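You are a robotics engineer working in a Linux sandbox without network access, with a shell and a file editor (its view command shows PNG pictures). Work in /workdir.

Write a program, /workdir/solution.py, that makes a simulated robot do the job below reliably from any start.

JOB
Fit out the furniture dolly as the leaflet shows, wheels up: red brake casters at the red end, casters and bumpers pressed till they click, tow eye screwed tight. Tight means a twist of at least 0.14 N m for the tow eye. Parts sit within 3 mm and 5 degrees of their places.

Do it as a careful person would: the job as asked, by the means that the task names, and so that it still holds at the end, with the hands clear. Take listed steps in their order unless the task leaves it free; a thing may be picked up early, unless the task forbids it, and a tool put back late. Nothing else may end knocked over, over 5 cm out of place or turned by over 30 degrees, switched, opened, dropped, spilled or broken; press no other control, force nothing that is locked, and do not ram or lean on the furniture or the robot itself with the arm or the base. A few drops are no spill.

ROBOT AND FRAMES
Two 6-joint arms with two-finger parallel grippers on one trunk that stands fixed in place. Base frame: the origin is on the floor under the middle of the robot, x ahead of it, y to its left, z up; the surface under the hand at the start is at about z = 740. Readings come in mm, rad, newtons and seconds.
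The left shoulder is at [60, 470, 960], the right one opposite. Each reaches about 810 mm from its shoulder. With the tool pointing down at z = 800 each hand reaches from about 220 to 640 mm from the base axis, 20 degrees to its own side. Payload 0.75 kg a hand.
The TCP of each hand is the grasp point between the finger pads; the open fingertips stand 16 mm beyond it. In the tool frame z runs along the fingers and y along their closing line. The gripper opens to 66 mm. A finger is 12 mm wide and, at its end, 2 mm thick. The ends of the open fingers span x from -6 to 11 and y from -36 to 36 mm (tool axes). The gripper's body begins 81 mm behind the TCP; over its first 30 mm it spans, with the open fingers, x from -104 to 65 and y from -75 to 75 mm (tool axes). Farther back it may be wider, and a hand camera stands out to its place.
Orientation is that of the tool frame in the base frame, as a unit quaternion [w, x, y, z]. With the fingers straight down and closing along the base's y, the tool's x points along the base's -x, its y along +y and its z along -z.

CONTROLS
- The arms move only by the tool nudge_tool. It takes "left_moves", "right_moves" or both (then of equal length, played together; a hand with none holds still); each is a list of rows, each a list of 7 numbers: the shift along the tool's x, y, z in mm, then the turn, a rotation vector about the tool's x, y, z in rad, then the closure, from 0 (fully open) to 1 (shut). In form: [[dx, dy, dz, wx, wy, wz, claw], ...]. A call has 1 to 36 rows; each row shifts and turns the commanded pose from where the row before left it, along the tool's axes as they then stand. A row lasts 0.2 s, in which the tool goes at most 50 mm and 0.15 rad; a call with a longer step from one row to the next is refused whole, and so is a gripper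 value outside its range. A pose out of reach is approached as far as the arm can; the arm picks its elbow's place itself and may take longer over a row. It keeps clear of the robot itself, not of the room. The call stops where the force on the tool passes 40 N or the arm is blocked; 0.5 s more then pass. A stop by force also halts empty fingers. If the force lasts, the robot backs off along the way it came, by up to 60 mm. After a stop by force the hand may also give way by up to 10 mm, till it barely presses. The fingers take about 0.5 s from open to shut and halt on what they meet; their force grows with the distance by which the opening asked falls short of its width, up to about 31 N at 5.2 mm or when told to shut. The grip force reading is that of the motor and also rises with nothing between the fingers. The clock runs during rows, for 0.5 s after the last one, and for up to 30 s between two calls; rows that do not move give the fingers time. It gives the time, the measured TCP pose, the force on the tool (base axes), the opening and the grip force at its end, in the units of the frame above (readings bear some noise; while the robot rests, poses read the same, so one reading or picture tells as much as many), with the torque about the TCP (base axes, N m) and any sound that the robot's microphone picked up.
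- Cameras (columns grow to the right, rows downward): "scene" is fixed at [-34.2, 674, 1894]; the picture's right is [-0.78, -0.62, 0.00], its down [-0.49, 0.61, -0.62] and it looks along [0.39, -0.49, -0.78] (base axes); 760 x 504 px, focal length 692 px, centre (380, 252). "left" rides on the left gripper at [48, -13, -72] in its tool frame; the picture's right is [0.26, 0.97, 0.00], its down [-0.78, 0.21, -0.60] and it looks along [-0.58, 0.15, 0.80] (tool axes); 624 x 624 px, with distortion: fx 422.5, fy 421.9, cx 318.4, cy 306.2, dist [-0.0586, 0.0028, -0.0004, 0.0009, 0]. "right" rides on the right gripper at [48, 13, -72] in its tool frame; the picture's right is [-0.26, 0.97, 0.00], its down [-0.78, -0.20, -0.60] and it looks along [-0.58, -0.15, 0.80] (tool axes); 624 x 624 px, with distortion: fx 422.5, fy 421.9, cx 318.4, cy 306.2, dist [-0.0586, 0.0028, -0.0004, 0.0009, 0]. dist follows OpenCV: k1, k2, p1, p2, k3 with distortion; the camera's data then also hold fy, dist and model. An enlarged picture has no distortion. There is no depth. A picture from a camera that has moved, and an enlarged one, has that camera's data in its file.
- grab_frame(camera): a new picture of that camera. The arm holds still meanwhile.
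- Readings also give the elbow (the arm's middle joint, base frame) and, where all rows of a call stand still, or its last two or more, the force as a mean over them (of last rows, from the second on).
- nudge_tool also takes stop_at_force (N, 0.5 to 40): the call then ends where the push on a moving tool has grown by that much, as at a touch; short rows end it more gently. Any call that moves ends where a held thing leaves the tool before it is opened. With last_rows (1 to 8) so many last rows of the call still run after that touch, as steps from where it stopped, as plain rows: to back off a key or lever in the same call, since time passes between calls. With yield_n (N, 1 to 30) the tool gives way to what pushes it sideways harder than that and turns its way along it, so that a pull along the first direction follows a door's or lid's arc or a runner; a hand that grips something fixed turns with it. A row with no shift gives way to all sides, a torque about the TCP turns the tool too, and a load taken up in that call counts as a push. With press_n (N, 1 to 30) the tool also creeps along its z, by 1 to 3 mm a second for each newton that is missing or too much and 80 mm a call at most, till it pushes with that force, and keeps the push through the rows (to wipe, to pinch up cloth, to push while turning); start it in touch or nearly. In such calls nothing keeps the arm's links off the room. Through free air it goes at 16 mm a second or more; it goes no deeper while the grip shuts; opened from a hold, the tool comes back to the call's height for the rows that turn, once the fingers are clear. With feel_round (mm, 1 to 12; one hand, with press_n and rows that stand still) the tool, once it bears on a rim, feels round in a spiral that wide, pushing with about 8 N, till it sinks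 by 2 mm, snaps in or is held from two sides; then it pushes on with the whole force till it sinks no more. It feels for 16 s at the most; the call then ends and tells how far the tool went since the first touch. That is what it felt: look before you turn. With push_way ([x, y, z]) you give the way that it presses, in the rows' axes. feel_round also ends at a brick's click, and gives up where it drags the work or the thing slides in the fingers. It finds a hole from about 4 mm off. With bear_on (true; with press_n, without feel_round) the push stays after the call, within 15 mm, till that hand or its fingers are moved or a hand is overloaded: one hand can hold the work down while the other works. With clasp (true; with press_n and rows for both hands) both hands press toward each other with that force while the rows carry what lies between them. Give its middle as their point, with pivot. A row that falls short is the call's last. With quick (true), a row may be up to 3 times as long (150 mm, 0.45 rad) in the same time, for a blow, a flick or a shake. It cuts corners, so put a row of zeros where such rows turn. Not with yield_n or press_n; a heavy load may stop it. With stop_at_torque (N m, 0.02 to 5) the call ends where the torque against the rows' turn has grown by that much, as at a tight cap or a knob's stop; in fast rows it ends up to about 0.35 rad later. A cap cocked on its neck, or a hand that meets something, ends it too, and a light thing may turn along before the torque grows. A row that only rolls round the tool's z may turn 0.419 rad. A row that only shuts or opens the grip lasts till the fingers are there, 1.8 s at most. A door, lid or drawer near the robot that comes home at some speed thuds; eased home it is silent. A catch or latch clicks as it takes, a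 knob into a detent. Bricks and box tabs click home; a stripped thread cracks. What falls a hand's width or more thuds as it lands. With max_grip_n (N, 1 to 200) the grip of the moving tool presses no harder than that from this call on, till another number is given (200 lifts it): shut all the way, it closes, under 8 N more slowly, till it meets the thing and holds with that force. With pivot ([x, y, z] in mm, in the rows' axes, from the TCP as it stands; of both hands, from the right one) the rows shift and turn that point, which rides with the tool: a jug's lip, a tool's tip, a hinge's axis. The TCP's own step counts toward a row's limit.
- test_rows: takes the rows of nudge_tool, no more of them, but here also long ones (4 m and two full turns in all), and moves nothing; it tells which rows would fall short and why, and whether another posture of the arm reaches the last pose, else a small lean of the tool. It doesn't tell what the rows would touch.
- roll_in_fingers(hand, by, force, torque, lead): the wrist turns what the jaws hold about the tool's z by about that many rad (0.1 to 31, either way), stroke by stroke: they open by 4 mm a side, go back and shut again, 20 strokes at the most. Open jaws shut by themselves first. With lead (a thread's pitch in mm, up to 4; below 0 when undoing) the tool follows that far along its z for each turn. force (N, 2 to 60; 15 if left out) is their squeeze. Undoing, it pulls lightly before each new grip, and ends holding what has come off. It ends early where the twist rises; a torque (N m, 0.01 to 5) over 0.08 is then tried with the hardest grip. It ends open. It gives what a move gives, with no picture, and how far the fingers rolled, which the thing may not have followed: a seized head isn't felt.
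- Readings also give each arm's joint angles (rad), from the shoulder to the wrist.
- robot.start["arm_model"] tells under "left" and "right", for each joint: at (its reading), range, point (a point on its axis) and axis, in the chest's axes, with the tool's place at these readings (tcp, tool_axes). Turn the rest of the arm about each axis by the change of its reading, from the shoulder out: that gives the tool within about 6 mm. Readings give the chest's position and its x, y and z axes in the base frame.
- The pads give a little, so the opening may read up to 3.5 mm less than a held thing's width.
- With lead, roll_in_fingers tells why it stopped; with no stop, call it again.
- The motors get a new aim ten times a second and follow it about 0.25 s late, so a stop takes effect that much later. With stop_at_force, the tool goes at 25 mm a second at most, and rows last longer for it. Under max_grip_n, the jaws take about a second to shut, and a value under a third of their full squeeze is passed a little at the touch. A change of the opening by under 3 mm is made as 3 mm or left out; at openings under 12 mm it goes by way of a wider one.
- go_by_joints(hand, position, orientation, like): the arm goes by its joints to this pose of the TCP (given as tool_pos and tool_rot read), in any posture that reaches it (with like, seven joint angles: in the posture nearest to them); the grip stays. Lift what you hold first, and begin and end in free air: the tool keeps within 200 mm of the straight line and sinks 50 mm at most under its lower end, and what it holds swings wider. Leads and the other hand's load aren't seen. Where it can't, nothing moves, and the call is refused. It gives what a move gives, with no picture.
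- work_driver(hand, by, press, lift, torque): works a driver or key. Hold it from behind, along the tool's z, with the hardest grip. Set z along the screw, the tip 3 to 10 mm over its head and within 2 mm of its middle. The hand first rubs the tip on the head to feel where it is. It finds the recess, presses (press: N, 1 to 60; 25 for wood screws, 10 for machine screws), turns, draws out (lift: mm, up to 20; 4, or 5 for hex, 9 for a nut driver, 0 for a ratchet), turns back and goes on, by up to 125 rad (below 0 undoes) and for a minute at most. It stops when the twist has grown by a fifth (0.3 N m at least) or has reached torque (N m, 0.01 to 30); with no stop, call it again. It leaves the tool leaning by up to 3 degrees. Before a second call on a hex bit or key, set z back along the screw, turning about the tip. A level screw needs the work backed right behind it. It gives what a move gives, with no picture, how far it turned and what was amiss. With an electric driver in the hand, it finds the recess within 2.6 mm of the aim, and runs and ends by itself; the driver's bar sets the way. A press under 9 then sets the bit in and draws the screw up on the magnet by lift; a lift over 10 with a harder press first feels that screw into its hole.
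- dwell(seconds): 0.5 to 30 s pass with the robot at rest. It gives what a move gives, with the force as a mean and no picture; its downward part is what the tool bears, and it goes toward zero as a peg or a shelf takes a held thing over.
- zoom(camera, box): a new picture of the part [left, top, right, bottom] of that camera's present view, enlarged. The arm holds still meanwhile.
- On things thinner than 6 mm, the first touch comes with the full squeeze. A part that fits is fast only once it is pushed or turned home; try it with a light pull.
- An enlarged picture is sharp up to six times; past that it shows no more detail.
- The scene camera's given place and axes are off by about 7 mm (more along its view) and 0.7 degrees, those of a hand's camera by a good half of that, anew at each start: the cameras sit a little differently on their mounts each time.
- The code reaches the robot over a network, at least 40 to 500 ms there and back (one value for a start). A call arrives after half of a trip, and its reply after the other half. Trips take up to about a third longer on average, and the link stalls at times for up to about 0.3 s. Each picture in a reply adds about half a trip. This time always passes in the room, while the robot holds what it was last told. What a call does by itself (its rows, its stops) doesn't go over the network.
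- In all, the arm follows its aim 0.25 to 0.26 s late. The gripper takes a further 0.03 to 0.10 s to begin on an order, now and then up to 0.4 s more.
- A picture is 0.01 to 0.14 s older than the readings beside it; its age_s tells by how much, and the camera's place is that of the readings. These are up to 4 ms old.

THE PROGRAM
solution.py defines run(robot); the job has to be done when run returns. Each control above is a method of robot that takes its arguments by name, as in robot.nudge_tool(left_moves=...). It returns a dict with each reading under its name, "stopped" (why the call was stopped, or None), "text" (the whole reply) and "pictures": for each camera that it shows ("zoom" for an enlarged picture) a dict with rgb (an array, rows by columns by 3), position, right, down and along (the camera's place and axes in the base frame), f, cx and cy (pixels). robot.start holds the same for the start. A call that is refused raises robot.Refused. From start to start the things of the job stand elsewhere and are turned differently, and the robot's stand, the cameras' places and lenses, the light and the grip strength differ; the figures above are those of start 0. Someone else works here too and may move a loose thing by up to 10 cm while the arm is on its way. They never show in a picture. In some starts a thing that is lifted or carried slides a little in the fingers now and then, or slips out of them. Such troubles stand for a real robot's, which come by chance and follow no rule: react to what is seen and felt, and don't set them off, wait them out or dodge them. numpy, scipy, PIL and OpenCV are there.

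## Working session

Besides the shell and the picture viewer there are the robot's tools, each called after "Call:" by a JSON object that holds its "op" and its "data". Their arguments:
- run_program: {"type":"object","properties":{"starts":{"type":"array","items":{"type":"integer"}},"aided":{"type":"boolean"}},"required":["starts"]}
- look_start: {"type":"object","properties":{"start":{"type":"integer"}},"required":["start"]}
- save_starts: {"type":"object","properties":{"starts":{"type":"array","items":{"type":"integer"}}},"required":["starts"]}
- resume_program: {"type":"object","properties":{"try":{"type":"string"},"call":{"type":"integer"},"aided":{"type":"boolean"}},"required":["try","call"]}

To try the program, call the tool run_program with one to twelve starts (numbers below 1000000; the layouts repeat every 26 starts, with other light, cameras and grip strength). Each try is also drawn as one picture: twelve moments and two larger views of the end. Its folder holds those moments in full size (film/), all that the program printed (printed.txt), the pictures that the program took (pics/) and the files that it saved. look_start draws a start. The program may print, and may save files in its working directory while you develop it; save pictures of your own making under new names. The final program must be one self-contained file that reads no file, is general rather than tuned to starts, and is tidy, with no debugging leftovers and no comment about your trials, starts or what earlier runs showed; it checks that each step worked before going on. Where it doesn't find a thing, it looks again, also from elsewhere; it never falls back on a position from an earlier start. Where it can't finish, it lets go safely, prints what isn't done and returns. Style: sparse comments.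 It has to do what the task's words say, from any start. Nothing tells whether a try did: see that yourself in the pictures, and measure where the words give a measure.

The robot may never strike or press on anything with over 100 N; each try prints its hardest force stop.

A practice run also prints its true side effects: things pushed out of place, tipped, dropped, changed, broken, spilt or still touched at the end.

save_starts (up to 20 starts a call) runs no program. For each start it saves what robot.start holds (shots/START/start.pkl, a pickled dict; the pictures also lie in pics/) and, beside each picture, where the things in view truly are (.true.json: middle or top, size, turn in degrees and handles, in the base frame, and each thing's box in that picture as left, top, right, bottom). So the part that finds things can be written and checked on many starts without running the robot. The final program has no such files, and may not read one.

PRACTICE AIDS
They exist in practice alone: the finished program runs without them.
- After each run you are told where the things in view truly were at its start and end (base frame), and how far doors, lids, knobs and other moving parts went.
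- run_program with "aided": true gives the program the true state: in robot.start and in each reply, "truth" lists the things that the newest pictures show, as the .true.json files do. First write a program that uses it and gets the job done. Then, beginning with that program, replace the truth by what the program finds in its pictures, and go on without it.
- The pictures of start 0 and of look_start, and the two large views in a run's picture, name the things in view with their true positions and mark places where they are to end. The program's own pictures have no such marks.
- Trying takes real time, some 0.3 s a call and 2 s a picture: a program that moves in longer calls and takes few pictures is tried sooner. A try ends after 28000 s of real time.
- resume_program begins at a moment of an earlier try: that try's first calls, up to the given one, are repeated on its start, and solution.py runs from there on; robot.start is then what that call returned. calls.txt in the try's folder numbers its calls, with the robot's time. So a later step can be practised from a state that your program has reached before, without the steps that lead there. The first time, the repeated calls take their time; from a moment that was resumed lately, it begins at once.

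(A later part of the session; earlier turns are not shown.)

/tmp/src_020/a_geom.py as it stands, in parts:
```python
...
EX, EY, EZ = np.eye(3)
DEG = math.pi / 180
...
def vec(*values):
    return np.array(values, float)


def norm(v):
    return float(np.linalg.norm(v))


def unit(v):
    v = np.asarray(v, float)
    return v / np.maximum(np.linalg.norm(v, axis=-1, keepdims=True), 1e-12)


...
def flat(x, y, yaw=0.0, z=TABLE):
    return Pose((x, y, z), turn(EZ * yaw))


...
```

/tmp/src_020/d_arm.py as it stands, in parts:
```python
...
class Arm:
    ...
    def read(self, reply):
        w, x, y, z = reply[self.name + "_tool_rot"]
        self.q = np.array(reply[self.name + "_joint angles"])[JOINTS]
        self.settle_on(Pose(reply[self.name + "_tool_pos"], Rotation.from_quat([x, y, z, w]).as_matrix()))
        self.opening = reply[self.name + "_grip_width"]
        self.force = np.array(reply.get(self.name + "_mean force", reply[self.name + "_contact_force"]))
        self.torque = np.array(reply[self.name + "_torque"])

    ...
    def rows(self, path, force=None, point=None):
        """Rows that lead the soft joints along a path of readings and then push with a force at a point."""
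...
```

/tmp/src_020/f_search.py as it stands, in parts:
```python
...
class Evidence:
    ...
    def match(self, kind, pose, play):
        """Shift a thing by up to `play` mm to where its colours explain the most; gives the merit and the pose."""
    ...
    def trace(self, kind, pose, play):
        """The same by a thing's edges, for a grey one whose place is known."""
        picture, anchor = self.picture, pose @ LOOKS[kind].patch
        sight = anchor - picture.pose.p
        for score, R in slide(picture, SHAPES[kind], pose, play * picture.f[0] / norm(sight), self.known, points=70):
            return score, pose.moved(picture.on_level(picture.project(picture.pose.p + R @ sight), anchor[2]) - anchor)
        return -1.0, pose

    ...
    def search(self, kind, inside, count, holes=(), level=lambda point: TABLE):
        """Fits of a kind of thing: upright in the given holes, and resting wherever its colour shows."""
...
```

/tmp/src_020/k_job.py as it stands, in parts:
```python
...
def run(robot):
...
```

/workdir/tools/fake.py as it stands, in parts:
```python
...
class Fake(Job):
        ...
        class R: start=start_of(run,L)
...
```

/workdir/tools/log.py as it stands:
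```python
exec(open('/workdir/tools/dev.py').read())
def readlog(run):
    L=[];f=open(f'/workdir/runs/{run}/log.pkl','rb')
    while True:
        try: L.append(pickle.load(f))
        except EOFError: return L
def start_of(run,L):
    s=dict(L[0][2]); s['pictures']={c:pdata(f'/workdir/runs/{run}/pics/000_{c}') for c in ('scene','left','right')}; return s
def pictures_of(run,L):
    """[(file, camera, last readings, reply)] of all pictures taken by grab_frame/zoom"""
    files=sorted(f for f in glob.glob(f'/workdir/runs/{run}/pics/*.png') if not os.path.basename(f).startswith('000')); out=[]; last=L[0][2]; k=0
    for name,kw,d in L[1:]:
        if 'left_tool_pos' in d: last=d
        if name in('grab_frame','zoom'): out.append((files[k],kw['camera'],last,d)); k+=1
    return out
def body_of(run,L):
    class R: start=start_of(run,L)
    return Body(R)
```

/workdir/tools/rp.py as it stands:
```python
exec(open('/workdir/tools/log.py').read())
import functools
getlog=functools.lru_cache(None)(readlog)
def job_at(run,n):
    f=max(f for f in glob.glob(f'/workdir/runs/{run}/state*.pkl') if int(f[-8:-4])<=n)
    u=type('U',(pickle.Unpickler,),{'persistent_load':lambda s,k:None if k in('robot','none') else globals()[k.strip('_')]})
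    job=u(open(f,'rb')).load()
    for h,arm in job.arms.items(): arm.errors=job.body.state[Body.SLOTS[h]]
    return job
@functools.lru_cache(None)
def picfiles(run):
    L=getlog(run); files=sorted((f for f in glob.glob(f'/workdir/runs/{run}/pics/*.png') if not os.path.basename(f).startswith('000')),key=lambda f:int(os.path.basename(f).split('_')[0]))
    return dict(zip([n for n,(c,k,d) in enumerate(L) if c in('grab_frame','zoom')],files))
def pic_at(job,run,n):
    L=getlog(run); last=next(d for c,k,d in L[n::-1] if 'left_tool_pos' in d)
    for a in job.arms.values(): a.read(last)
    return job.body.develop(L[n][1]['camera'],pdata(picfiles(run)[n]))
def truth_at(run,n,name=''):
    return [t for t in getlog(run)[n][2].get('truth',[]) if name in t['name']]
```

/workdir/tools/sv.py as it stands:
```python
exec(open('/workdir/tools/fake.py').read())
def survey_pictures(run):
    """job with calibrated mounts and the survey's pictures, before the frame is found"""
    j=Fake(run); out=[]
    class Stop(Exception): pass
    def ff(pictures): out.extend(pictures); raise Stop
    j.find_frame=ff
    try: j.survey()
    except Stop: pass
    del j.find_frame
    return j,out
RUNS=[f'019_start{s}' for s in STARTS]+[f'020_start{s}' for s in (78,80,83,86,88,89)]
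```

```bash
cd /workdir; cat > /tmp/b1.py <<'EOF'
exec(open('/workdir/tools/rp.py').read())
import re
L=getlog('020_start89')
for n in range(219,246):
    c,k,d=L[n]; T=[t for t in d.get('truth',[]) if t['name'] in('caster bushing','dolly frame')]
    print(n,c,list(d['pics']),[(t['name'][-5:],t['centre'],t['yaw'],t.get('tilt')) for t in T if t['centre'][1]<150])
print(L[236][2]['truth'][0])
EOF
python /tmp/b1.py | cut -c1-260; sed -n 1,87p src/c_parts.py
```

```text
219 grab_frame ['left'] [('frame', [377.0, 100.0, 760.0], -89.0, 0), ('shing', [428.0, -55.0, 826.0], -153.0, 1)]
220 nudge_tool [] [('frame', [377.0, 100.0, 760.0], -89.0, 0), ('shing', [464.0, -25.0, 805.0], -153.0, 0)]
221 grab_frame ['left'] [('frame', [377.0, 100.0, 760.0], -89.0, 0), ('shing', [464.0, -25.0, 804.0], -153.0, 0)]
222 nudge_tool [] [('frame', [377.0, 100.0, 760.0], -89.0, 0), ('shing', [462.0, -25.0, 803.0], -153.0, 0)]
223 nudge_tool [] [('frame', [377.0, 100.0, 760.0], -89.0, 0), ('shing', [462.0, -25.0, 802.0], -153.0, 1)]
224 nudge_tool [] [('frame', [377.0, 100.0, 760.0], -89.0, 0), ('shing', [463.0, -25.0, 798.0], -153.0, 3)]
225 nudge_tool [] [('frame', [377.0, 100.0, 760.0], -89.0, 0), ('shing', [464.0, -26.0, 799.0], -154.0, 6)]
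226 nudge_tool [] [('frame', [377.0, 100.0, 760.0], -89.0, 0), ('shing', [462.0, -25.0, 792.0], -154.0, 7)]
227 nudge_tool [] [('frame', [377.0, 100.0, 760.0], -89.0, 0), ('shing', [463.0, -25.0, 789.0], -154.0, 7)]
228 nudge_tool [] [('frame', [377.0, 100.0, 760.0], -89.0, 0), ('shing', [462.0, -25.0, 788.0], -154.0, 7)]
229 nudge_tool [] [('frame', [378.0, 100.0, 760.0], -89.0, 0), ('shing', [462.0, -25.0, 787.0], -154.0, 7)]
230 nudge_tool [] [('frame', [378.0, 100.0, 760.0], -89.0, 0), ('shing', [463.0, -25.0, 787.0], -154.0, 7)]
231 nudge_tool [] [('frame', [378.0, 100.0, 760.0], -89.0, 0), ('shing', [462.0, -25.0, 785.0], 177.0, 6)]
232 nudge_tool [] [('frame', [378.0, 100.0, 760.0], -89.0, 0), ('shing', [462.0, -25.0, 785.0], 177.0, 6)]
233 nudge_tool [] [('frame', [378.0, 100.0, 760.0], -89.0, 0), ('shing', [463.0, -25.0, 785.0], 177.0, 6)]
234 nudge_tool [] [('frame', [378.0, 100.0, 760.0], -89.0, 0), ('shing', [463.0, -25.0, 785.0], 177.0, 6)]
235 nudge_tool [] [('frame', [378.0, 100.0, 760.0], -89.0, 0), ('shing', [463.0, -25.0, 785.0], 177.0, 6)]
236 grab_frame ['left'] [('frame', [378.0, 100.0, 760.0], -89.0, 0), ('shing', [463.0, -25.0, 785.0], 177.0, 6)]
237 nudge_tool [] [('frame', [378.0, 100.0, 760.0], -89.0, 0), ('shing', [463.0, -25.0, 785.0], 177.0, 6)]
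238 grab_frame ['left'] [('frame', [378.0, 100.0, 760.0], -89.0, 0), ('shing', [463.0, -25.0, 785.0], 177.0, 6)]
239 nudge_tool [] [('frame', [378.0, 100.0, 760.0], -89.0, 0), ('shing', [463.0, -25.0, 785.0], 177.0, 6)]
240 grab_frame ['left'] [('frame', [378.0, 100.0, 760.0], -89.0, 0), ('shing', [463.0, -25.0, 785.0], 177.0, 6)]
241 nudge_tool [] [('frame', [378.0, 100.0, 760.0], -89.0, 0), ('shing', [463.0, -25.0, 785.0], 177.0, 6)]
242 nudge_tool [] [('frame', [378.0, 100.0, 760.0], -89.0, 0), ('shing', [463.0, -25.0, 785.0], 177.0, 6)]
243 nudge_tool [] [('frame', [372.0, 107.0, 762.0], -90.0, 0), ('shing', [456.0, -18.0, 788.0], 176.0, 5)]
244 grab_frame ['left'] [('frame', [373.0, 107.0, 762.0], -90.0, 0), ('shing', [457.0, -18.0, 788.0], 177.0, 5)]
245 nudge_tool [] [('frame', [364.0, 113.0, 763.0], -90.0, 1), ('shing', [446.0, -14.0, 789.0], 177.0, 5)]
{'name': 'dolly frame', 'centre': [378.0, 100.0, 760.0], 'size': [320.0, 220.0, 41.0], 'yaw': -89.0, 'tilt': 0, 'foot_top_z': [740.0, 781.0]}


# ---------------------------------------------------------------- the things, in their own axes (mm)

RAIL_TOP, BAR_TOP, BLOCK_TOP = 41.0, 22.0, 34.0
FLANGE, SHANK, STEM, EYE_SHANK, RING = 10.0, 28.0, 30.0, 11.0, 22.0
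SOCKETS = [vec(x, y, RAIL_TOP) for x in (-125, 125) for y in (-82.5, 82.5)]
INSERT = vec(0, -82.5, RAIL_TOP)
PIN_X, PIN_Y, PIN_HEIGHT = 152.3, 24.0, 17.0
AXLE = vec(14, 0, 43)


def frame_shape():
    solids = [disc(8, "brass", INSERT, used=False), disc(4.15, "hole", INSERT, thick=0.12)]
    for side in (-1, 1):
        solids += [box((-160, 160), (55 * side, 110 * side), (BAR_TOP, RAIL_TOP), "wood"),
                   box((90 * side, 160 * side), (-110, 110), (2, BAR_TOP), "red" if side > 0 else "wood"),
                   box((91 * side, 159 * side), (-109, 109), (0, 2), "void", used=False),
                   box((147.5, 159), (56.5 * side, 108.5 * side), (RAIL_TOP, RAIL_TOP + 0.06), "red")]
        for end in (-1, 1):
            solids += [disc(4, "screw", (101 * end, y * side, RAIL_TOP), thick=0.5) for y in (65.5, 99.5)]
            solids.append(lathe([(3, 0), (3, PIN_HEIGHT - 4), (1.5, PIN_HEIGHT)], "steel",
                                (PIN_X * end, PIN_Y * side, BAR_TOP), sides=12, used=False))
    return solids + [disc(9.25, "hole", socket) for socket in SOCKETS]


def bushing_shape():
    return [lathe([(14.15, 0), (14.15, FLANGE)], "white"), disc(7, "bore", (0, 0, FLANGE)),
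            lathe([(6.5, -SHANK), (9, 3.5 - SHANK), (9, 0)], "white")]


def bumper_shape():
    return [box((-17, 17), (-40, 40), (0, 25.8), "black"), box((-12.2, 12.2), (-12.2, 12.2), (25.8, 26), "yellow"),
            *[disc(3.9, "void", (0, y, 25.8)) for y in (-PIN_Y, PIN_Y)]]


def caster_shape(paint):
    tread = [(22.5, -9), (24.25, -8.25), (25, -6.5), (25, 6.5), (24.25, 8.25), (22.5, 9)]
    plate = [(-13.8, 12), (13.6, 12)] + [(AXLE[0] + 7.7 * math.cos(a), AXLE[2] + 7.7 * math.sin(a))
                                         for a in np.arange(5) * math.pi / 4]
    solids = [lathe(tread, paint, AXLE, EY), lathe([(15, -9.2), (15, 9.2)], "hub", AXLE, EY),
              lathe([(14, 0), (16, 2), (16, 10), (14, 12)], "steel"),
              lathe([(3.2, -STEM), (5, 6 - STEM), (5, 0)], "steel", sides=16)]
    solids += [Solid([(x, side * y, z) for x, z in plate for y in (10.8, 12.8)], "steel") for side in (-1, 1)]
    return solids + [box((12, 40), (-10.5, 10.5), (11.7, 15.5), "red")] * (paint == "red")


def eye_shape():
    ring = [[((13.9 + 3.9 * math.cos(b)) * math.cos(a), 3.9 * math.sin(b), RING + (13.9 + 3.9 * math.cos(b)) * math.sin(a))
             for b in np.arange(12) * math.pi / 6] for a in np.arange(15) * math.pi / 7]
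    return [lathe([(9.8, 0), (9.8, 2.9)], "steel"), disc(9.8, "screw", (0, 0, 2.9)),
            lathe([(3, -EYE_SHANK), (4, 1 - EYE_SHANK), (4, 0)], "steel", sides=16),
            *[Solid(a + b, "steel") for a, b in zip(ring, ring[1:])]]


def block_shape(half, holes, radius):
    return [box((-half[0], half[0]), (-half[1], half[1]), (0, BLOCK_TOP), "block"),
            *[disc(radius, "hole", hole) for hole in holes]]


def finger_shapes(opening):
    wedge = [(8.4, -0.07, 16), (-1.6, -0.07, 16), (8.3, 1.85, 16), (-1.6, 1.85, 16),
             (22.7, 7.2, -36), (-19.9, 4.9, -36), (18.9, 24.25, -36), (-19.9, 24.25, -36)]
    return [Solid([(x, side * (opening / 2 + y), z) for x, y, z in wedge], "finger") for side in (-1, 1)]


def carriage_shapes(opening):
    steps = [(5, -36), (27, -36), (-5, -55), (42, -70), (-5, -81), (42, -81)]
    return [Solid([(x, side * (opening / 2 + y), z) for x in (-24, 24) for y, z in steps], "finger") for side in (-1, 1)]


PALM = [box((-30, 30), (-62, 62), (-111, -81), "finger"), box((-104, -50), (-21, 21), (-140, -88), "finger"),
        box((30, 65), (-28, 28), (-100, -66), "finger"), box((-35, 35), (-35, 35), (-215, -111), "finger")]


def hand_shapes(opening):
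    return finger_shapes(opening) + carriage_shapes(opening) + PALM


BUSHING_HOLES = [vec(x, y, BLOCK_TOP) for x in (-30, 30) for y in (-55, 0)]
EYE_HOLE = vec(0, 55, BLOCK_TOP)
CASTER_HOLES = [vec(x, y, BLOCK_TOP) for x in (-35, 35) for y in (-40, 40)]
SHAPES = {"frame": frame_shape(), "bushing": bushing_shape(), "bumper": bumper_shape(), "eye": eye_shape(),
          "plain caster": caster_shape("grey"), "brake caster": caster_shape("red"),
          "bushing block": block_shape((55, 80), BUSHING_HOLES, 9.8),
          "caster block": block_shape((60, 70), CASTER_HOLES, 6.2),
          "tray": [box((-64, 64), (-49, 49), (0, 28), "tray")]}
```

```bash
cd /workdir; cat > tools/bush.py <<'EOF'
exec(open('/workdir/tools/rp.py').read())
import re
def attempts(run):
    L=getlog(run); lines=open(f'/workdir/runs/{run}/trace.txt').read().split('\n'); on=False; out=''
    for l in lines:
        m=re.match(r'\s*(\d+)\s+\d+\s+(.*)',l)
        if not m: continue
        n,t=int(m[1]),m[2]
        if t.startswith('drop_in') and '=' not in t: on=True; hand=t.split()[1]; seat=vec(*eval(t.split('seat')[1]),0); seat[1]=np.sign(seat[1])*82.5; out+=f'\n{run[-2:]} {n} {hand}:'
        elif t.startswith('drop_in =') or t.startswith('!!'):
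            if on: out+=' '+t[-5:]
            on=False
        elif on and (t.startswith(('lower','stir','turned','stand_in ='))):
            T=L[n][2].get('truth',[]); F=[x for x in T if x['name']=='dolly frame']; B=[x for x in T if x['name']=='caster bushing']
            if not F or not B: continue
            hole=flat(*F[0]['centre'][:2],F[0]['yaw']*DEG)@seat; b=min(B,key=lambda b:norm((b['centre']-hole)[:2]))
            o=unit((hole-vec(60,470 if hand=='L' else -470,0))*(1,1,0)); d=b['centre']-hole; dep=800-b['centre'][2]
            f=re.search(r'F \[\s*(\S+)\s+(\S+)\s+(\S+?)\s*\]',t); fz=float(f[3]) if f else 0
            if t.startswith('lower to 33'):
                last=f'\n     ({d@o:.1f},{d@np.cross(EZ,o):.1f}) t{b["tilt"]} y{(b["yaw"]-F[0]["yaw"]+45)%90-45:.0f} |'; continue
            if last: out+=last; last=''
            out+=' '+{'s':'S','t':'W'}.get(t[0],'')*(not t.startswith('stand'))+'R'*t.startswith('stand')+f'{dep:.0f}'+(f'/{b["tilt"]}' if b['tilt']>1 else '')+'*'*(fz>7)+(f'y{(b["yaw"]-F[0]["yaw"]+45)%90-45:.0f}' if t[0]=='t' else '')
    return out
for r in sys.argv[1:]: print(attempts(r))
EOF
python tools/bush.py 020_start78 020_start80 020_start86 020_start89 018_start29 018_start30 018_start32 | grep -v "L: there\|^$" | cut -c1-150 | grep -v "^89 .* L: .*was"
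```

```text
78 255 L:
     (3.1,-3.3) t0 y40 | 0 0 0 0* S0* 0 0 0* W0y-27 0 0 0 0*
     (1.5,-2.0) t0 y-27 | 0* 0 0 0* S0 0 0* W0/2y34 0 0 0*
     (2.3,-2.7) t0 y34 | 0 0 0* 0* S0* 0* 0* W0y-32 0 0 0*
     (1.4,-0.6) t0 y-32 | 1* 2* 2* S14 19 24 27 R28  True
78 330 L:
     (4.2,-0.8) t0 y30 | 0* 0* 0* S0* 0* 0* W0y0 0 0* 0*
     (3.4,-1.4) t0 y0 | 0* 0 0* S0/2* 0 0 0* W0y30 0 0 0* 0*
     (5.0,-0.2) t0 y30 | 0* 0* 0* S0* 0* 0* W0y0 0* 0*
     (2.0,-1.2) t1 y0 | 3* 5* 6* W8y30 13 15 21 25 26 26 R28  True
78 447 L:
     (1.1,-0.1) t1 y-16 | 6 12 17 22 26 R28  True
78 471 L:
     (-1.5,-1.9) t1 y-4 | 0* 0* 0* S0* 0* 0* 0* 0*
     (0.1,-3.2) t1 y-3 | 4* 5* 6* 7* 7*
     (0.9,1.0) t0 y-4 | 3* 5* 5* 5* 5* 6*
     (0.4,-1.2) t0 y-4 | 0* 0* 0* S0/2* 0* 0/2* 0* 0*
     (-1.0,-1.4) t0 y-5 | 4 5* 6* 7* 7*
     (0.6,-2.6) t0 y-4 | 5* 5* 7* 7* 8* 8* 8*
     (0.4,-1.2) t1 y-3 | 2 6 6* 7* 7* 8* 8* 8* R8 False
78 580 L:
     (0.9,1.0) t0 y-5 | 0* 0* 0* S0* 0* 0* W0y-33 0* 0*
     (0.6,-2.6) t0 y-33 | 7 12 16 21 26 R28  True
80 237 L:
     (3.5,-1.0) t1 y-21 | 0* 0 0* S0/2* 0* 0* 0 0*
     (2.8,-0.3) t1 y-21 | 0/2 0 0* 0* S0* 0 0* 0* 0 0 0*
     (3.6,0.4) t1 y-21 | 0* 0 0* 0* S0* 0 0 0* 0 0*
     (1.4,-1.7) t0 y-22 | 3 3* 12 19 22 25* 25* 25* 25* 25* R28  True
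80 305 L:
     (4.3,1.5) t1 y-34 | 0* 0* 0* S0* 0* 0* 0* 0*
     (2.6,0.5) t1 y-37 | 0/2* 0/2* 0/2* S0/2* 0/2* 0/2* 0/2* 0/2*
     (4.3,1.5) t1 y-37 | 1/2* 1/3* 1/5* S13/6 18/5 20/5* 21/5* 22/5* 22/5* R28  True
80 357 R:
     (1.5,-0.9) t1 y43 | 2* 2* 8 12 18/2 24/2 26/2* R28  True
80 398 L:
     (-1.8,2.8) t1 y37 | 7 12 12 17 21 24 27* R28  True
86 202 R:
     (-0.2,-0.1) t0 y38 | 0 0 0 0* S0/2* 0/2 0/3 0/3* 0/3* W0/2y6 0/2 0/2 0/2 0/2*
     (-2.2,-2.3) t1 y6 | 5 5/2* 7/2* W7/3y35 12/3 19/3 23/3 27/3 R28  True
86 248 L:
     (-3.2,0.6) t1 y32 | 9 14 19 25 27 R28  True
86 272 L:
     (-2.5,-1.4) t1 y-17 | 9 15 24 26* R28  True
86 297 L:
     (-0.2,-1.2) t1 y22 | 5 9 11 12 13 15 18 21 23 26 R28  True
89 217 L:
     (1.3,-0.7) t1 y26 | 2/3* 1/6* 8/7 11/7 12/7 13/7* 13/7* W15/6y-4 15/6* 15/6* R15/6 False
89 244 L: w the
29 217 R:
     (0.5,-1.5) t1 y-1 | 5* 6* 7* W-28/3y-30 -32 -22 -30 -42/2 W4y-2
     (0.5,-1.5) t1 y-2 | 0/2* 0/2 0/2* S0/5* 0/4* 0/4*
     (2.7,-2.0) t1 y-2 | 0/2* 0 0/2* S0/2 0/2 0/2*
     (0.5,-1.5) t1 y-2 | 5 5 6* W-24/3y-30 -34/2 0/3 -26/2 -28 W-8y-2
     (1.9,-1.4) t1 y-2 | 0/2* 0 0* S0* 0* 0*
     (-0.6,-4.5) t1 y-3 | 5 5* 7* W-32/3y-30 -34 -34 W0y-3
     (-1.7,-1.0) t1 y-3 | 4 4* 7* W-30/3y-31 -36 -29 -30 -23 -28 -33 W-1y-3
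     (3.8,0.9) t1 y-3 | 0* 0* 0* S0/2* 0/2* 0/2*
     (-0.3,-0.9) t1 y-3 | 5 8/2* 8 8* W-24/3y-31 -47/3 -32 -37 -28 -53/3 -34/2 -45/2 -35 -39 -38 W0y-3
     (2.1,3.6) t1 y-3 | 5* 5/5* 8/5* 8/5* 8/6* W-35/5y-31 -32/6 -39/6 -41/6
     (-0.0,-3.7) t1 y-3 | 0* 0 0* S0* 0 0*
     (-1.2,1.1) t1 y-3 | 4 5* 6* -48 -44 -66/2 -54 -40 -53 -57
     (2.2,-4.2) t1 y-3 | 0* 0 0* S0/2* 0/2* 0/2*  hole
29 443 R:
     (2.7,-2.0) t1 y17 | 0/2* 0 0* S0/2 0 0*
     (-0.1,-2.3) t1 y17 | 0* 0* 0* S0/2* 0* 0*
     (2.3,-5.6) t1 y17 | 0* 0* 0* S0/2* 0 0*
     (1.9,-1.4) t1 y17 | 2* 8 12 13 17 22 25 25 25* 25 25* R28  True
29 502 L:
     (-0.3,1.5) t1 y7 | 5/2* 6/2* 6/2* W9/3y35 14/3 20/3 24/3 25/2 26/2* R28  True
29 529 L:
     (1.3,-2.7) t1 y29 | 9/2 14/3 19/2 25/3 25/2* 25/2* 25/2* 25/2* R28  True
29 555 L:
     (-2.2,0.7) t1 y-15 | 4 7 9 12 13 16 19 22 25 26 R28  True
30 220 L:
     (6.2,2.3) t1 y-12 | 3/2* 9/4 16/3 20/3 21/3* 21/3* W25y-42 25* 25/3* R28  True
30 246 L:
     (2.4,2.0) t0 y6 | 1/2* 5/3 5/3* 7/4* W10/4y-20 14/4 20/4 24/4 24/4* 25/4* 25/4 25/4* R28  True
30 278 L:
     (-0.2,0.6) t0 y-40 | 7 12 14 19 24 27 R28  True
30 304 L:
     (-2.8,3.2) t1 y-3 | 4 4* 5* 7 7 8
     (-0.1,1.9) t1 y-2 | 5/4 5/4* 5/4* 4/5 6/4 6/4
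     (1.3,2.4) t1 y0 | 0* 0* 0* S0 0* 0*
     (-3.2,0.0) t0 y1 | 0* 0 0* S0/2* 0/2* 0*
     (-0.5,1.0) t0 y1 | 0* 0 0* S0* 0* 0*
     (2.2,-0.3) t0 y2 | 1 1 1 S1 2 2
     (-1.8,0.5) t0 y2 | 0* 0 0* S0/2 0/2* 0/2*
     (-0.6,3.2) t0 y2 | 0* 0* 0* S0 0* 0*
     (-0.5,-1.2) t0 y3 | 0 0 0* S0 1 1*
     (-2.3,1.9) t0 y3 | 0* 0* 0* S0 0 0
     (2.6,0.6) t1 y3 | 1 1 1 S1 1* 1*
     (-0.9,0.1) t0 y4 | 1 1 1 S1 1 1*
     (1.7,3.3) t1 y4 | 0* 0* 0* S0 0* 0*  hole
30 480 L:
     (-1.8,0.5) t0 y-1 | 0* 2* 3 5/2 5/2* 5/2* 4/2 7/2 7/2 7/2
     (0.4,0.6) t1 y0 | 0* 0* 0* S4 4 4* -2 -1
     (0.3,2.8) t0 y1 | 0* 0* 0* S0* 0* 0*
     (-3.2,0.0) t1 y1 | 1* 4 4 4* -2 -1
     (-1.0,2.3) t0 y1 | 0* 0* 0* S0 0 0*
     (0.8,1.5) t0 y2 | 4 4* 4* 0 0
     (-1.9,0.7) t1 y3 | 3 4 4* -1 0
     (-1.5,3.9) t0 y3 | 0* 0* 0* S0* 0* 0*
     (-0.5,-3.3) t1 y3 | 2 3 3* S2 2 2 -3 -2
     (-2.4,2.1) t0 y3 | 0* 0* 0* S0/2 0/2* 0/2*
     (-1.0,0.3) t1 y4 | 0* 0* 0* S0* 0* 0*
     (-3.2,-2.0) t1 y4 | 2* 3* 3* S1 1 1
     (0.3,5.2) t1 y4 | 0* 0* 0* S0* 0* 0*  hole
30 684 L:
     (0.3,0.8) t1 y-2 | 4 4* 5* 6/2 7/2 9/3 9/3 9/3*
     (-2.3,-0.2) t0 y-1 | 4 4* 5* 2 2
     (-0.2,2.3) t0 y1 | 0* 0* 0* S0* 0* 0*
     (-1.1,0.5) t0 y1 | 4 4* 5* 1/3 1/3
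     (-1.0,1.8) t0 y2 | 4 4* 5* 6 6
     (1.7,0.3) t0 y2 | 5 6* 7* 7* 7* 5* 5*
     (-1.0,-0.5) t1 y3 | 4 4* 5* 5 5*
     (0.9,3.1) t1 y3 | 0* 0* 0* S0* 0* 0*
     (-0.2,-0.9) t1 y3 | 4 4* 5* 3 3
     (-2.7,2.7) t0 y3 | 0* 0* 0* S4 4 5* 2 3
     (0.4,2.2) t0 y3 | 3* 5* 6* 7* 2 2
     (-3.9,1.2) t0 y4 | 0* 0* 0* S0/2* 0* 0*
     (1.1,4.1) t1 y5 | 0* 0* 0* S0/2* 0* 0*  hole
30 882 L:
     (-1.6,3.3) t0 y-2 | 4* 5* 6* 6 9 11 11 12* 12* 12* 11 11 R11 False
30 918 R:
     (3.2,-7.4) t5 y7 | -38/4 -36/5 -36/5 S-36/5 -38/5 -38/5
     (4.1,-7.0) t5 y7 | -39/5 -38/5 -38/5 S-37/5 -40/5 -40/5
     (1.1,-1.8) t3 y7 | 1/4 5/4 5/4* 5/3* 6/5 6/6* W8/5y-22 12/5 15/5 19/5 19/5 19/5* R28  True
32 259 L:
     (2.8,0.7) t0 y-7 | 0/2* 0/2* 0/2* S0/3* 0/4 0/4*
     (3.5,1.4) t1 y-11 | 1* 7/3 12/3 15/2 20/3 21/3 25/3 25/2* 25/2* 25/2 25/3 R28  True
32 298 L:
     (1.2,1.7) t1 y-37 | 8 13 20 26 R28  True
32 320 L:
     (0.3,-0.6) t0 y42 | 1* 2* 10 14 21 27 R28  True
32 363 L:
     (-1.6,0.8) t1 y-12 | 1/4* 1/4* 1/5* S5 5/2* 7/2* W6y-38 10 13/2 17/2 20 24 26* 26* 26* 26* 26* R28  True
```

```bash
cd /workdir
cat > /tmp/b2.py <<'EOF'
exec(open('/workdir/tools/rp.py').read())
import re
for run in '020_start78 020_start80 020_start86 020_start89 018_start29 018_start30 018_start32'.split():
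    L=getlog(run); on=False; rows=[]
    for l in open(f'/workdir/runs/{run}/trace.txt'):
        m=re.match(r'\s*(\d+)\s+\d+\s+(.*)',l)
        if not m: continue
        n,t=int(m[1]),m[2]
        if t.startswith('drop_in') and '=' not in t: on=True; hand=t.split()[1]; seat=vec(*eval(t.split('seat')[1]),0); seat[1]=np.sign(seat[1])*82.5; rows.append([])
        elif t.startswith(('drop_in =','!!','enter =')): on=False
        elif on and t.startswith('lower'):
            T=L[n][2].get('truth',[]); F=[x for x in T if x['name']=='dolly frame']; B=[x for x in T if x['name']=='caster bushing']
            if not F or not B: continue
            hole=flat(*F[0]['centre'][:2],F[0]['yaw']*DEG)@seat; b=min(B,key=lambda b:norm((b['centre']-hole)[:2]))
            o=unit((hole-vec(60,470 if hand=='L' else -470,0))*(1,1,0)); d=b['centre']-hole
            g=re.search(r'rad (\S+) tan (\S+) h (\S+)',t); R=qR(L[n][2][('left' if hand=='L' else 'right')+'_tool_rot'])
            look=unit((R@vec(-.58,.15*(1 if hand=='L' else -1),.8))*(1,1,0)); e=d*(1,1,0)-float(g[1])*o-float(g[2])*np.cross(EZ,o)
            if b['tilt']<2 and b['centre'][2]>=800: rows[-1].append((e@look,e@np.cross(EZ,look),b['centre'][2]-772-float(g[3]),b['centre'][2]==800,np.degrees(np.arccos(-R[2,2])),np.degrees(np.arccos(look@o))))
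    for r in rows:
        if r:
            r=np.array(r); c=r[:,3]>0
            print(run[-2:],'tilt %.0f look-vs-radial %.0f'%(r[0,4],r[0,5]),'free: along %.1f across %.1f dz %.1f'%tuple(r[~c,:3].mean(0)),'| contact n=%d along %.1f across %.1f dz %.1f'%(c.sum(),*r[c,:3].mean(0)) if c.any() else '')
EOF
python /tmp/b2.py 2>/dev/null; python - <<'EOF'
exec(open('/workdir/tools/rp.py').read())
L=getlog('020_start89')
for n in range(242,250): print(n,L[n][0],L[n][2].get('left_tool_pos'),L[n][2].get('left_contact_force'),[(t['centre'],t['tilt']) for t in L[n][2]['truth'] if t['name']=='dolly frame'])
EOF
```

```text
78 tilt 39 look-vs-radial 20 free: along 1.1 across -1.5 dz -0.8 | contact n=29 along 1.2 across -1.1 dz -0.7
78 tilt 29 look-vs-radial 11 free: along 2.3 across -0.8 dz -1.4 | contact n=26 along 2.1 across -0.5 dz -1.4
78 tilt 17 look-vs-radial 13 free: along 1.4 across -0.7 dz -0.1 
78 tilt 28 look-vs-radial 106 free: along 1.4 across 0.3 dz -0.5 | contact n=14 along 3.0 across -0.3 dz -1.1
78 tilt 16 look-vs-radial 1 free: along 0.2 across 0.3 dz -0.3 | contact n=7 along -0.7 across 0.6 dz 0.2
80 tilt 31 look-vs-radial 15 free: along 1.6 across 0.3 dz -1.2 | contact n=26 along 1.8 across 0.1 dz -1.0
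80 tilt 29 look-vs-radial 27 free: along 2.9 across -0.0 dz -0.8 | contact n=7 along 1.9 across 0.1 dz -0.4
80 tilt 20 look-vs-radial 10 free: along 1.7 across 0.6 dz -0.6 
80 tilt 17 look-vs-radial 140 free: along 1.8 across -0.9 dz -0.9 
86 tilt 30 look-vs-radial 2 free: along 1.4 across 0.1 dz -1.2 | contact n=4 along 1.1 across -0.2 dz -1.0
86 tilt 22 look-vs-radial 12 free: along -0.5 across -0.0 dz -0.8 
86 tilt 27 look-vs-radial 62 free: along 0.5 across 0.8 dz -0.4 | contact n=1 along 0.9 across 0.8 dz -1.4
86 tilt 24 look-vs-radial 102 free: along -0.4 across 0.3 dz -0.8 
89 tilt 33 look-vs-radial 15 free: along 2.2 across 0.0 dz -1.3 
29 tilt 31 look-vs-radial 55 free: along 1.0 across -0.7 dz -0.9 | contact n=22 along 2.5 across 0.3 dz -0.8
29 tilt 31 look-vs-radial 55 free: along 2.4 across 0.5 dz -1.2 | contact n=14 along 2.8 across 0.5 dz -1.1
29 tilt 31 look-vs-radial 0 free: along 1.6 across -0.2 dz -1.2 | contact n=1 along 1.9 across 0.5 dz -0.7
29 tilt 32 look-vs-radial 11 free: along 1.1 across 0.2 dz -0.9 
29 tilt 18 look-vs-radial 141 free: along 0.6 across 0.2 dz -1.2 
30 tilt 41 look-vs-radial 20 free: along 2.0 across 0.9 dz -0.9 
30 tilt 30 look-vs-radial 13 free: along 1.6 across 0.3 dz -0.5 
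30 tilt 17 look-vs-radial 11 free: along 0.8 across -0.5 dz -1.1 
30 tilt 39 look-vs-radial 130 free: along 1.1 across -0.3 dz -0.7 | contact n=35 along 1.9 across -0.3 dz -0.6
30 tilt 41 look-vs-radial 130 free: along 1.0 across 0.1 dz -0.8 | contact n=35 along 1.6 across -0.6 dz -0.7
30 tilt 40 look-vs-radial 129 free: along 1.5 across -0.0 dz -1.1 | contact n=24 along 3.0 across -0.2 dz -0.8
30 tilt 40 look-vs-radial 122 free: along 3.9 across -0.4 dz -0.9 
32 tilt 30 look-vs-radial 13 free: along 2.2 across 0.9 dz -1.5 | contact n=1 along 2.9 across 0.6 dz -1.9
32 tilt 19 look-vs-radial 16 free: along 0.9 across 0.0 dz -0.1 
32 tilt 52 look-vs-radial 59 free: along 1.5 across 0.3 dz -0.2 
32 tilt 18 look-vs-radial 139 free: along 1.5 across -0.2 dz -0.9 
242 nudge_tool [457.0, -33.0, 810.7] [0.9, -0.8, 6.3] [([378.0, 100.0, 760.0], 0)]
243 nudge_tool [451.3, -26.1, 813.5] [14.6, -18.1, -16.9] [([372.0, 107.0, 762.0], 0)]
244 grab_frame None None [([373.0, 107.0, 762.0], 0)]
245 nudge_tool [441.8, -21.4, 815.0] [-6.1, 9.4, -5.0] [([364.0, 113.0, 763.0], 1)]
246 nudge_tool [442.5, -20.8, 814.9] [-2.5, 2.4, -3.5] [([365.0, 113.0, 763.0], 1)]
247 nudge_tool [441.6, -17.5, 828.2] [5.2, -7.3, -14.2] [([364.0, 115.0, 770.0], 3)]
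248 nudge_tool [436.4, -1.6, 819.0] [-11.4, 14.3, -3.7] [([357.0, 131.0, 765.0], 2)]
249 nudge_tool [435.6, -3.1, 832.0] [7.1, -9.8, -15.5] [([357.0, 129.0, 772.0], 4)]
```

```bash
cd /workdir; sed -n 1,235p src/h_plan.py
```

```text
# ---------------------------------------------------------------- ways to hold a part and to bring it to its place

PINCH = vec(3, 0, 11)                      # where the fingertips hold a part, in the tool's axes
FACES = 6.3                                # the opening on the faces of the eye's ring
GAPE = 24.0                                # how much wider than a part the fingers open for it
RELAY, HANDOVER, TOO_HARD = 3.0, 4.0, 40.0
TWIST = 24                                 # degrees by which a bushing is turned to ease it in
OTHER = {"left": "right", "right": "left"}
SIDE = {"left": 1, "right": -1}


def stacked(poses):
    return np.array([pose.R for pose in poses]), np.array([pose.p for pose in poses])


def composed(outer, inner):
    """Every pose of one stack applied to every pose of another."""
    (Ra, pa), (Rb, pb) = outer, inner
    return Ra[:, None] @ Rb, pa[:, None] + pb @ np.swapaxes(Ra, 1, 2)


def sprinkled(solids, spacing):
    ends = np.concatenate([solid.ends for solid in solids])
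    points = np.concatenate([np.linspace(a, b, 2 + int(norm(b - a) / spacing)) for a, b in ends])
    return points[np.unique(np.round(points / (0.4 * spacing)), axis=0, return_index=True)[1]]


@functools.lru_cache(None)
def part_points(kind):
    return sprinkled(SHAPES[kind], 20)


@functools.lru_cache(None)
def hand_points(opening):
    return sprinkled(finger_shapes(opening), 16), sprinkled(carriage_shapes(opening) + PALM, 32)


class Grip:
    """The tool's pose in the axes of the part that it holds."""

    def __init__(self, tool, width, cost=0.0, mounts=0, swivels=False, gape=None):
        """`mounts` is the greatest lean of the hand, in degrees, at which this grip may fit the part."""
        self.tool, self.width, self.cost, self.mounts, self.swivels = tool, width, cost, mounts, swivels
        self.gape = gape or min(round(width + GAPE), OPENING)
        lean = math.atan2(-tool.R[2, 0], -tool.R[2, 2]) / DEG
        # The camera sees a part's tip best when it is on the lower side of a leaning hand.
        self.mount_cost = max(15 - lean, 0) / 35 + (max(abs(lean) - 30, 0) / 14) ** 2 if -tool.R[2, 2] > math.cos(mounts * DEG) else np.inf

    def slid(self, tool):
        return Grip(tool, self.width, self.cost, self.mounts, self.swivels, self.gape)

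    def narrowed(self):
        return Grip(self.tool, self.width, self.cost + 1.5, self.mounts, self.swivels, round(self.width + 11))


def pinches(centre, closing, approach, angles, width, cost=0.0, pinch=PINCH, **uses):
    grips = []
    for angle, y in itertools.product(angles, (closing, -closing)):
        z = turn(closing * angle * DEG) @ approach
        R = np.stack([np.cross(y, z), y, z], 1)
        grips.append(Grip(Pose(centre - R @ pinch, R), width, cost, **uses))
    return grips


def both_ways(*angles):
    return sorted({sign * angle for angle in angles for sign in (1, -1)})


ROUND = [turn(EZ * angle * DEG) @ EX for angle in range(0, 180, 20)]
CASTER_GRIPS = (pinches(vec(2, 0, 24), EY, -EZ, both_ways(0, 15, 28, 38, 46, 54), 25.3, mounts=62)
                + pinches(AXLE, EY, -EZ, (0, 20, 35, 50, 65), 25.3, 0.5)
                + pinches(vec(0, 0, -11), EX, EZ, both_ways(45, 60, 75), 9.0, 0.5)
                + pinches(vec(0, 0, -15), EX, EZ, both_ways(90), 9.0, 0.8)
                + [grip for angle in (-30, 0, 30) for grip in pinches(AXLE, turn(EY * angle * DEG) @ EX, turn(EY * angle * DEG) @ EZ,
                                                                      both_ways(55, 90, 110, 130), 49.0, 1.0, swivels=True)])
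GRIPS = {"plain caster": CASTER_GRIPS, "brake caster": CASTER_GRIPS,
         "bushing": [grip for way in ROUND for grip in pinches(vec(0, 0, 6), way, -EZ, both_ways(0, 18, 30, 42, 52), 26.5, mounts=62)
                     + pinches(vec(0, 0, 5), way, -EZ, both_ways(90, 135), 26.5, 1.0)],
         "bumper": (pinches(vec(0, 0, 15), EX, -EZ, both_ways(0, 15, 28, 38, 46, 54), 33.0, mounts=62)
                    + pinches(vec(0, 0, 13), EX, -EZ, both_ways(135), 33.0, 1.0)
                    + pinches(vec(0, 0, 13), EZ, EX, both_ways(0, 45, 135) + [180], 25.0, 1.0)),
         "eye": (pinches(vec(0, 0, 8), EY, -EZ, [0], FACES, pinch=vec(0, 0, 13.5), mounts=10, gape=44)
                 + pinches(vec(0, 0, 10.5), EY, -EZ, both_ways(15, 25, 35, 45), FACES, pinch=vec(3, 0, 13.5), gape=44)
                 + pinches(vec(0, 0, RING), EX, -EZ, both_ways(0, 25, 42, 54, 66), 33.2, 4.0))}


class Relief:
    """The heights of all that a hand must keep clear of."""

    def __init__(self, heights):
        self.heights = heights
        # For the fingers, then for the hand's body: heights widened by a margin, and the cost of dipping into them.
        self.levels = [[(heights - 3, np.inf), (widened(heights, 3) - 3, 2.0), (widened(heights, 9) - 3, 0.5)],
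                       [(widened(heights, 6) + 3, np.inf), (widened(heights, 9) + 9, 2.0), (widened(heights, 18) + 16, 0.5)]]

    def crowding(self, R, p, groups):
        cost = np.zeros(len(p))
        for points, levels in zip(groups, self.levels):
            at = (R.reshape(-1, 3) @ points.T).reshape(len(p), 3, -1).swapaxes(1, 2) + p[:, None]
            cells = cells_of(at)
            cost += np.max([np.where((at[..., 2] < heights[cells]).any(1), price, 0) for heights, price in levels], 0)
        return cost

    def cost(self, arm, poses, grips, lift=35):
        """How awkward each grip is at each pose of a part, and a little above it."""
        R, p = composed(stacked(poses), stacked([grip.tool for grip in grips]))
        cost = np.maximum(arm.strain(R, p), arm.strain(R, p + lift * EZ) - 0.5) + [grip.cost for grip in grips]
        cost[np.outer([abs(pose.R[2, 1]) < 0.95 for pose in poses], [grip.swivels for grip in grips])] = np.inf
        gapes = np.array([grip.gape for grip in grips])
        for gape in set(gapes):
            tried = np.isfinite(cost) & (gapes == gape)
            if tried.any():
                cost[tried] += self.crowding(R[tried], p[tried], hand_points(gape))
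        return cost


def clashes(grips, others):
    """The cost of two hands holding one part at once, for each pair of grips, as they come and go."""
    def reaching(held, coming):
        clouds = [grip.tool @ np.concatenate([np.concatenate(hand_points(opening)) - back * EZ for opening, back in
                                              ((round(grip.width), 0), (grip.gape, 0), (grip.gape, 25))]) for grip in coming]
        starts, cloud = np.cumsum([0] + [len(points) for points in clouds[:-1]]), np.concatenate(clouds)
        room = []
        for grip in held:
            points = grip.tool.inv() @ cloud
            gaps = [solid.distance(points) * (1 if k < 2 else 0.45) for k, solid in enumerate(hand_shapes(grip.width))]
            room.append(np.minimum.reduceat(np.min(gaps, 0), starts))
        return np.array(room)

    room = np.minimum(reaching(grips, others), reaching(others, grips).T)
    return np.where(room > 5, np.maximum(11 - room, 0) / 3, np.inf)


@functools.lru_cache(None)
def caster_clashes(grips):
    """A caster held by its wheel swings, so it is neither given nor taken that way."""
    firm = [[k for k, grip in enumerate(some) if not grip.swivels] for some in (grips, CASTER_GRIPS)]
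    cost = np.full((len(grips), len(CASTER_GRIPS)), np.inf)
    if firm[0]:
        cost[np.ix_(*firm)] = clashes([grips[k] for k in firm[0]], [CASTER_GRIPS[k] for k in firm[1]])
    return cost


MEETING_TURNS = Rotation.random(900, random_state=1).as_matrix()


class Route:
    """The cheapest way of a part to any of some poses: at once, set down to be taken anew, or from hand to hand."""

    def __init__(self, world, thing, goals, mounting=True, holding=None):
        self.world, self.thing, self.goals, self.mounting, self.arms = world, thing, goals, mounting, world.body.arms
        self.relief = Relief(world.heights(thing))
        self.grips = GRIPS[thing.kind] + [holding] * bool(holding)
        extra = [grip.mount_cost for grip in self.grips] if mounting else world.hazard(thing, stacked(goals)[1])[:, None]
        self.direct = {hand: self.relief.cost(arm, goals, self.grips) + extra for hand, arm in self.arms.items()}
        if mounting and thing.kind == "bushing":           # the arm must be free to twist it on to a neighbouring goal
            self.direct = {hand: np.maximum(cost, np.minimum(np.roll(cost, 1, 0), np.roll(cost, -1, 0)) - 0.5)
                           for hand, cost in self.direct.items()}
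        self.to_go = {hand: self.direct[hand].min(0) for hand in HANDS}
        self.rests, self.meetings = [], []

    def widen(self, cost):
        """Take in the ways by a resting place or the other hand, unless the direct one is cheap enough."""
        if cost < RELAY or self.rests or self.meetings:
            return self
        self.rests = self.world.rests(self.thing, self.goals[0].p, self.mounting)
        if self.rests:
            self.resting = {hand: self.relief.cost(arm, self.rests, self.grips) for hand, arm in self.arms.items()}
            self.relay = RELAY + self.world.hazard(self.thing, stacked(self.rests)[1])
        if self.thing.kind in CASTERS:
            self.meetings = [Pose((self.world.front + 95, 0, TABLE + 150), R) for R in MEETING_TURNS]
            pointing = composed(stacked(self.meetings), stacked([grip.tool for grip in self.grips]))[0][..., 1, 2]
            self.meeting = {hand: self.relief.cost(arm, self.meetings, self.grips) + 8 * np.maximum(SIDE[hand] * pointing + 0.2, 0)
                            for hand, arm in self.arms.items()}
            self.clash = caster_clashes(tuple(CASTER_GRIPS))
            if len(self.grips) > len(CASTER_GRIPS):
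                self.clash = np.pad(np.vstack([self.clash, caster_clashes((self.grips[-1],))]), ((0, 0), (0, 1)), constant_values=np.inf)
        for _ in range(3):
            self.to_go = {hand: np.min([cost.min(0) for cost in self.ways(hand).values()], 0) for hand in HANDS}
        return self

    def ways(self, hand):
        """For each kind of next step, the whole cost by the part's next pose and the grip held now."""
        ways, usual = {"goal": self.direct[hand]}, slice(len(GRIPS[self.thing.kind]))
        if self.rests:
            onward = np.min([(self.resting[taker] + self.to_go[taker])[:, usual].min(1) for taker in HANDS], 0)
            ways["rest"] = self.resting[hand] + (onward + self.relay)[:, None]
        if self.meetings:
            onward = self.meeting[OTHER[hand]] + self.to_go[OTHER[hand]]
            ways["hand over"] = self.meeting[hand] + HANDOVER + np.stack(
                [(onward[:, np.isfinite(row)] + row[np.isfinite(row)]).min(1, initial=np.inf) for row in self.clash], 1)
        return ways

    def first(self):
        """The cost from where the part lies, the hand and grip to take it by, and how it turns as it is taken."""
        return self.widen(self.taking()[0]).taking()

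    def taking(self):
        grips, pose = self.grips + [grip.narrowed() for grip in self.grips], self.thing.pose
        # Fingers that close askew on the faces of an upright eye turn it their way.
        spins = vec(0, -15, 15, -28, 28) if self.thing.kind == "eye" and tilt_of(pose.R) < 20 * DEG else vec(0)
        askew = np.where(np.outer(spins, [grip.width > FACES or grip.gape < 40 for grip in grips]), np.inf, np.abs(spins)[:, None] / 20)
        spins = [Pose(R=R) for R in turns(EZ, spins * DEG)]
        costs = np.array([self.relief.cost(self.arms[hand], [pose @ spin for spin in spins], grips) + askew + np.tile(self.to_go[hand], 2)
                          for hand in HANDS])
        for hand, tool in self.thing.failed:
            costs[HANDS.index(hand)] += [[2.5 * (norm(rotvec(tool.T @ (pose @ spin @ grip.tool).R)) < 0.3) for grip in grips] for spin in spins]
        hand, spin, grip = np.unravel_index(costs.argmin(), costs.shape)
        return costs.min(), HANDS[hand], grips[grip], spins[spin]

    def next(self, hand):
        """The cost from the grip held now, the step to take, the part's pose at it and the other hand's grip."""
        self.widen(self.direct[hand][:, -1].min())
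        step, costs = min(((step, costs[:, -1]) for step, costs in self.ways(hand).items()), key=lambda way: way[1].min())
        k, taken = costs.argmin(), None
        if step == "hand over":
            taken = self.grips[(self.meeting[OTHER[hand]][k] + self.to_go[OTHER[hand]] + self.clash[-1]).argmin()]
        return costs[k], step, {"goal": self.goals, "rest": self.rests, "hand over": self.meetings}[step][k], taken


# ---------------------------------------------------------------- the places on the frame, and moving the frame into reach

class Seat:
    def __init__(self, kind, point, name):
        self.kind, self.point, self.name, self.thing = kind, point, name, None
        self.poses = spun(Pose(point), 180 if kind == "bumper" else TWIST)

    def goals(self, frame):
        return [frame @ pose for pose in self.poses]


class Hole:
    """A pose for a part in the frame or a block, which goes along with what is learnt of them."""
```

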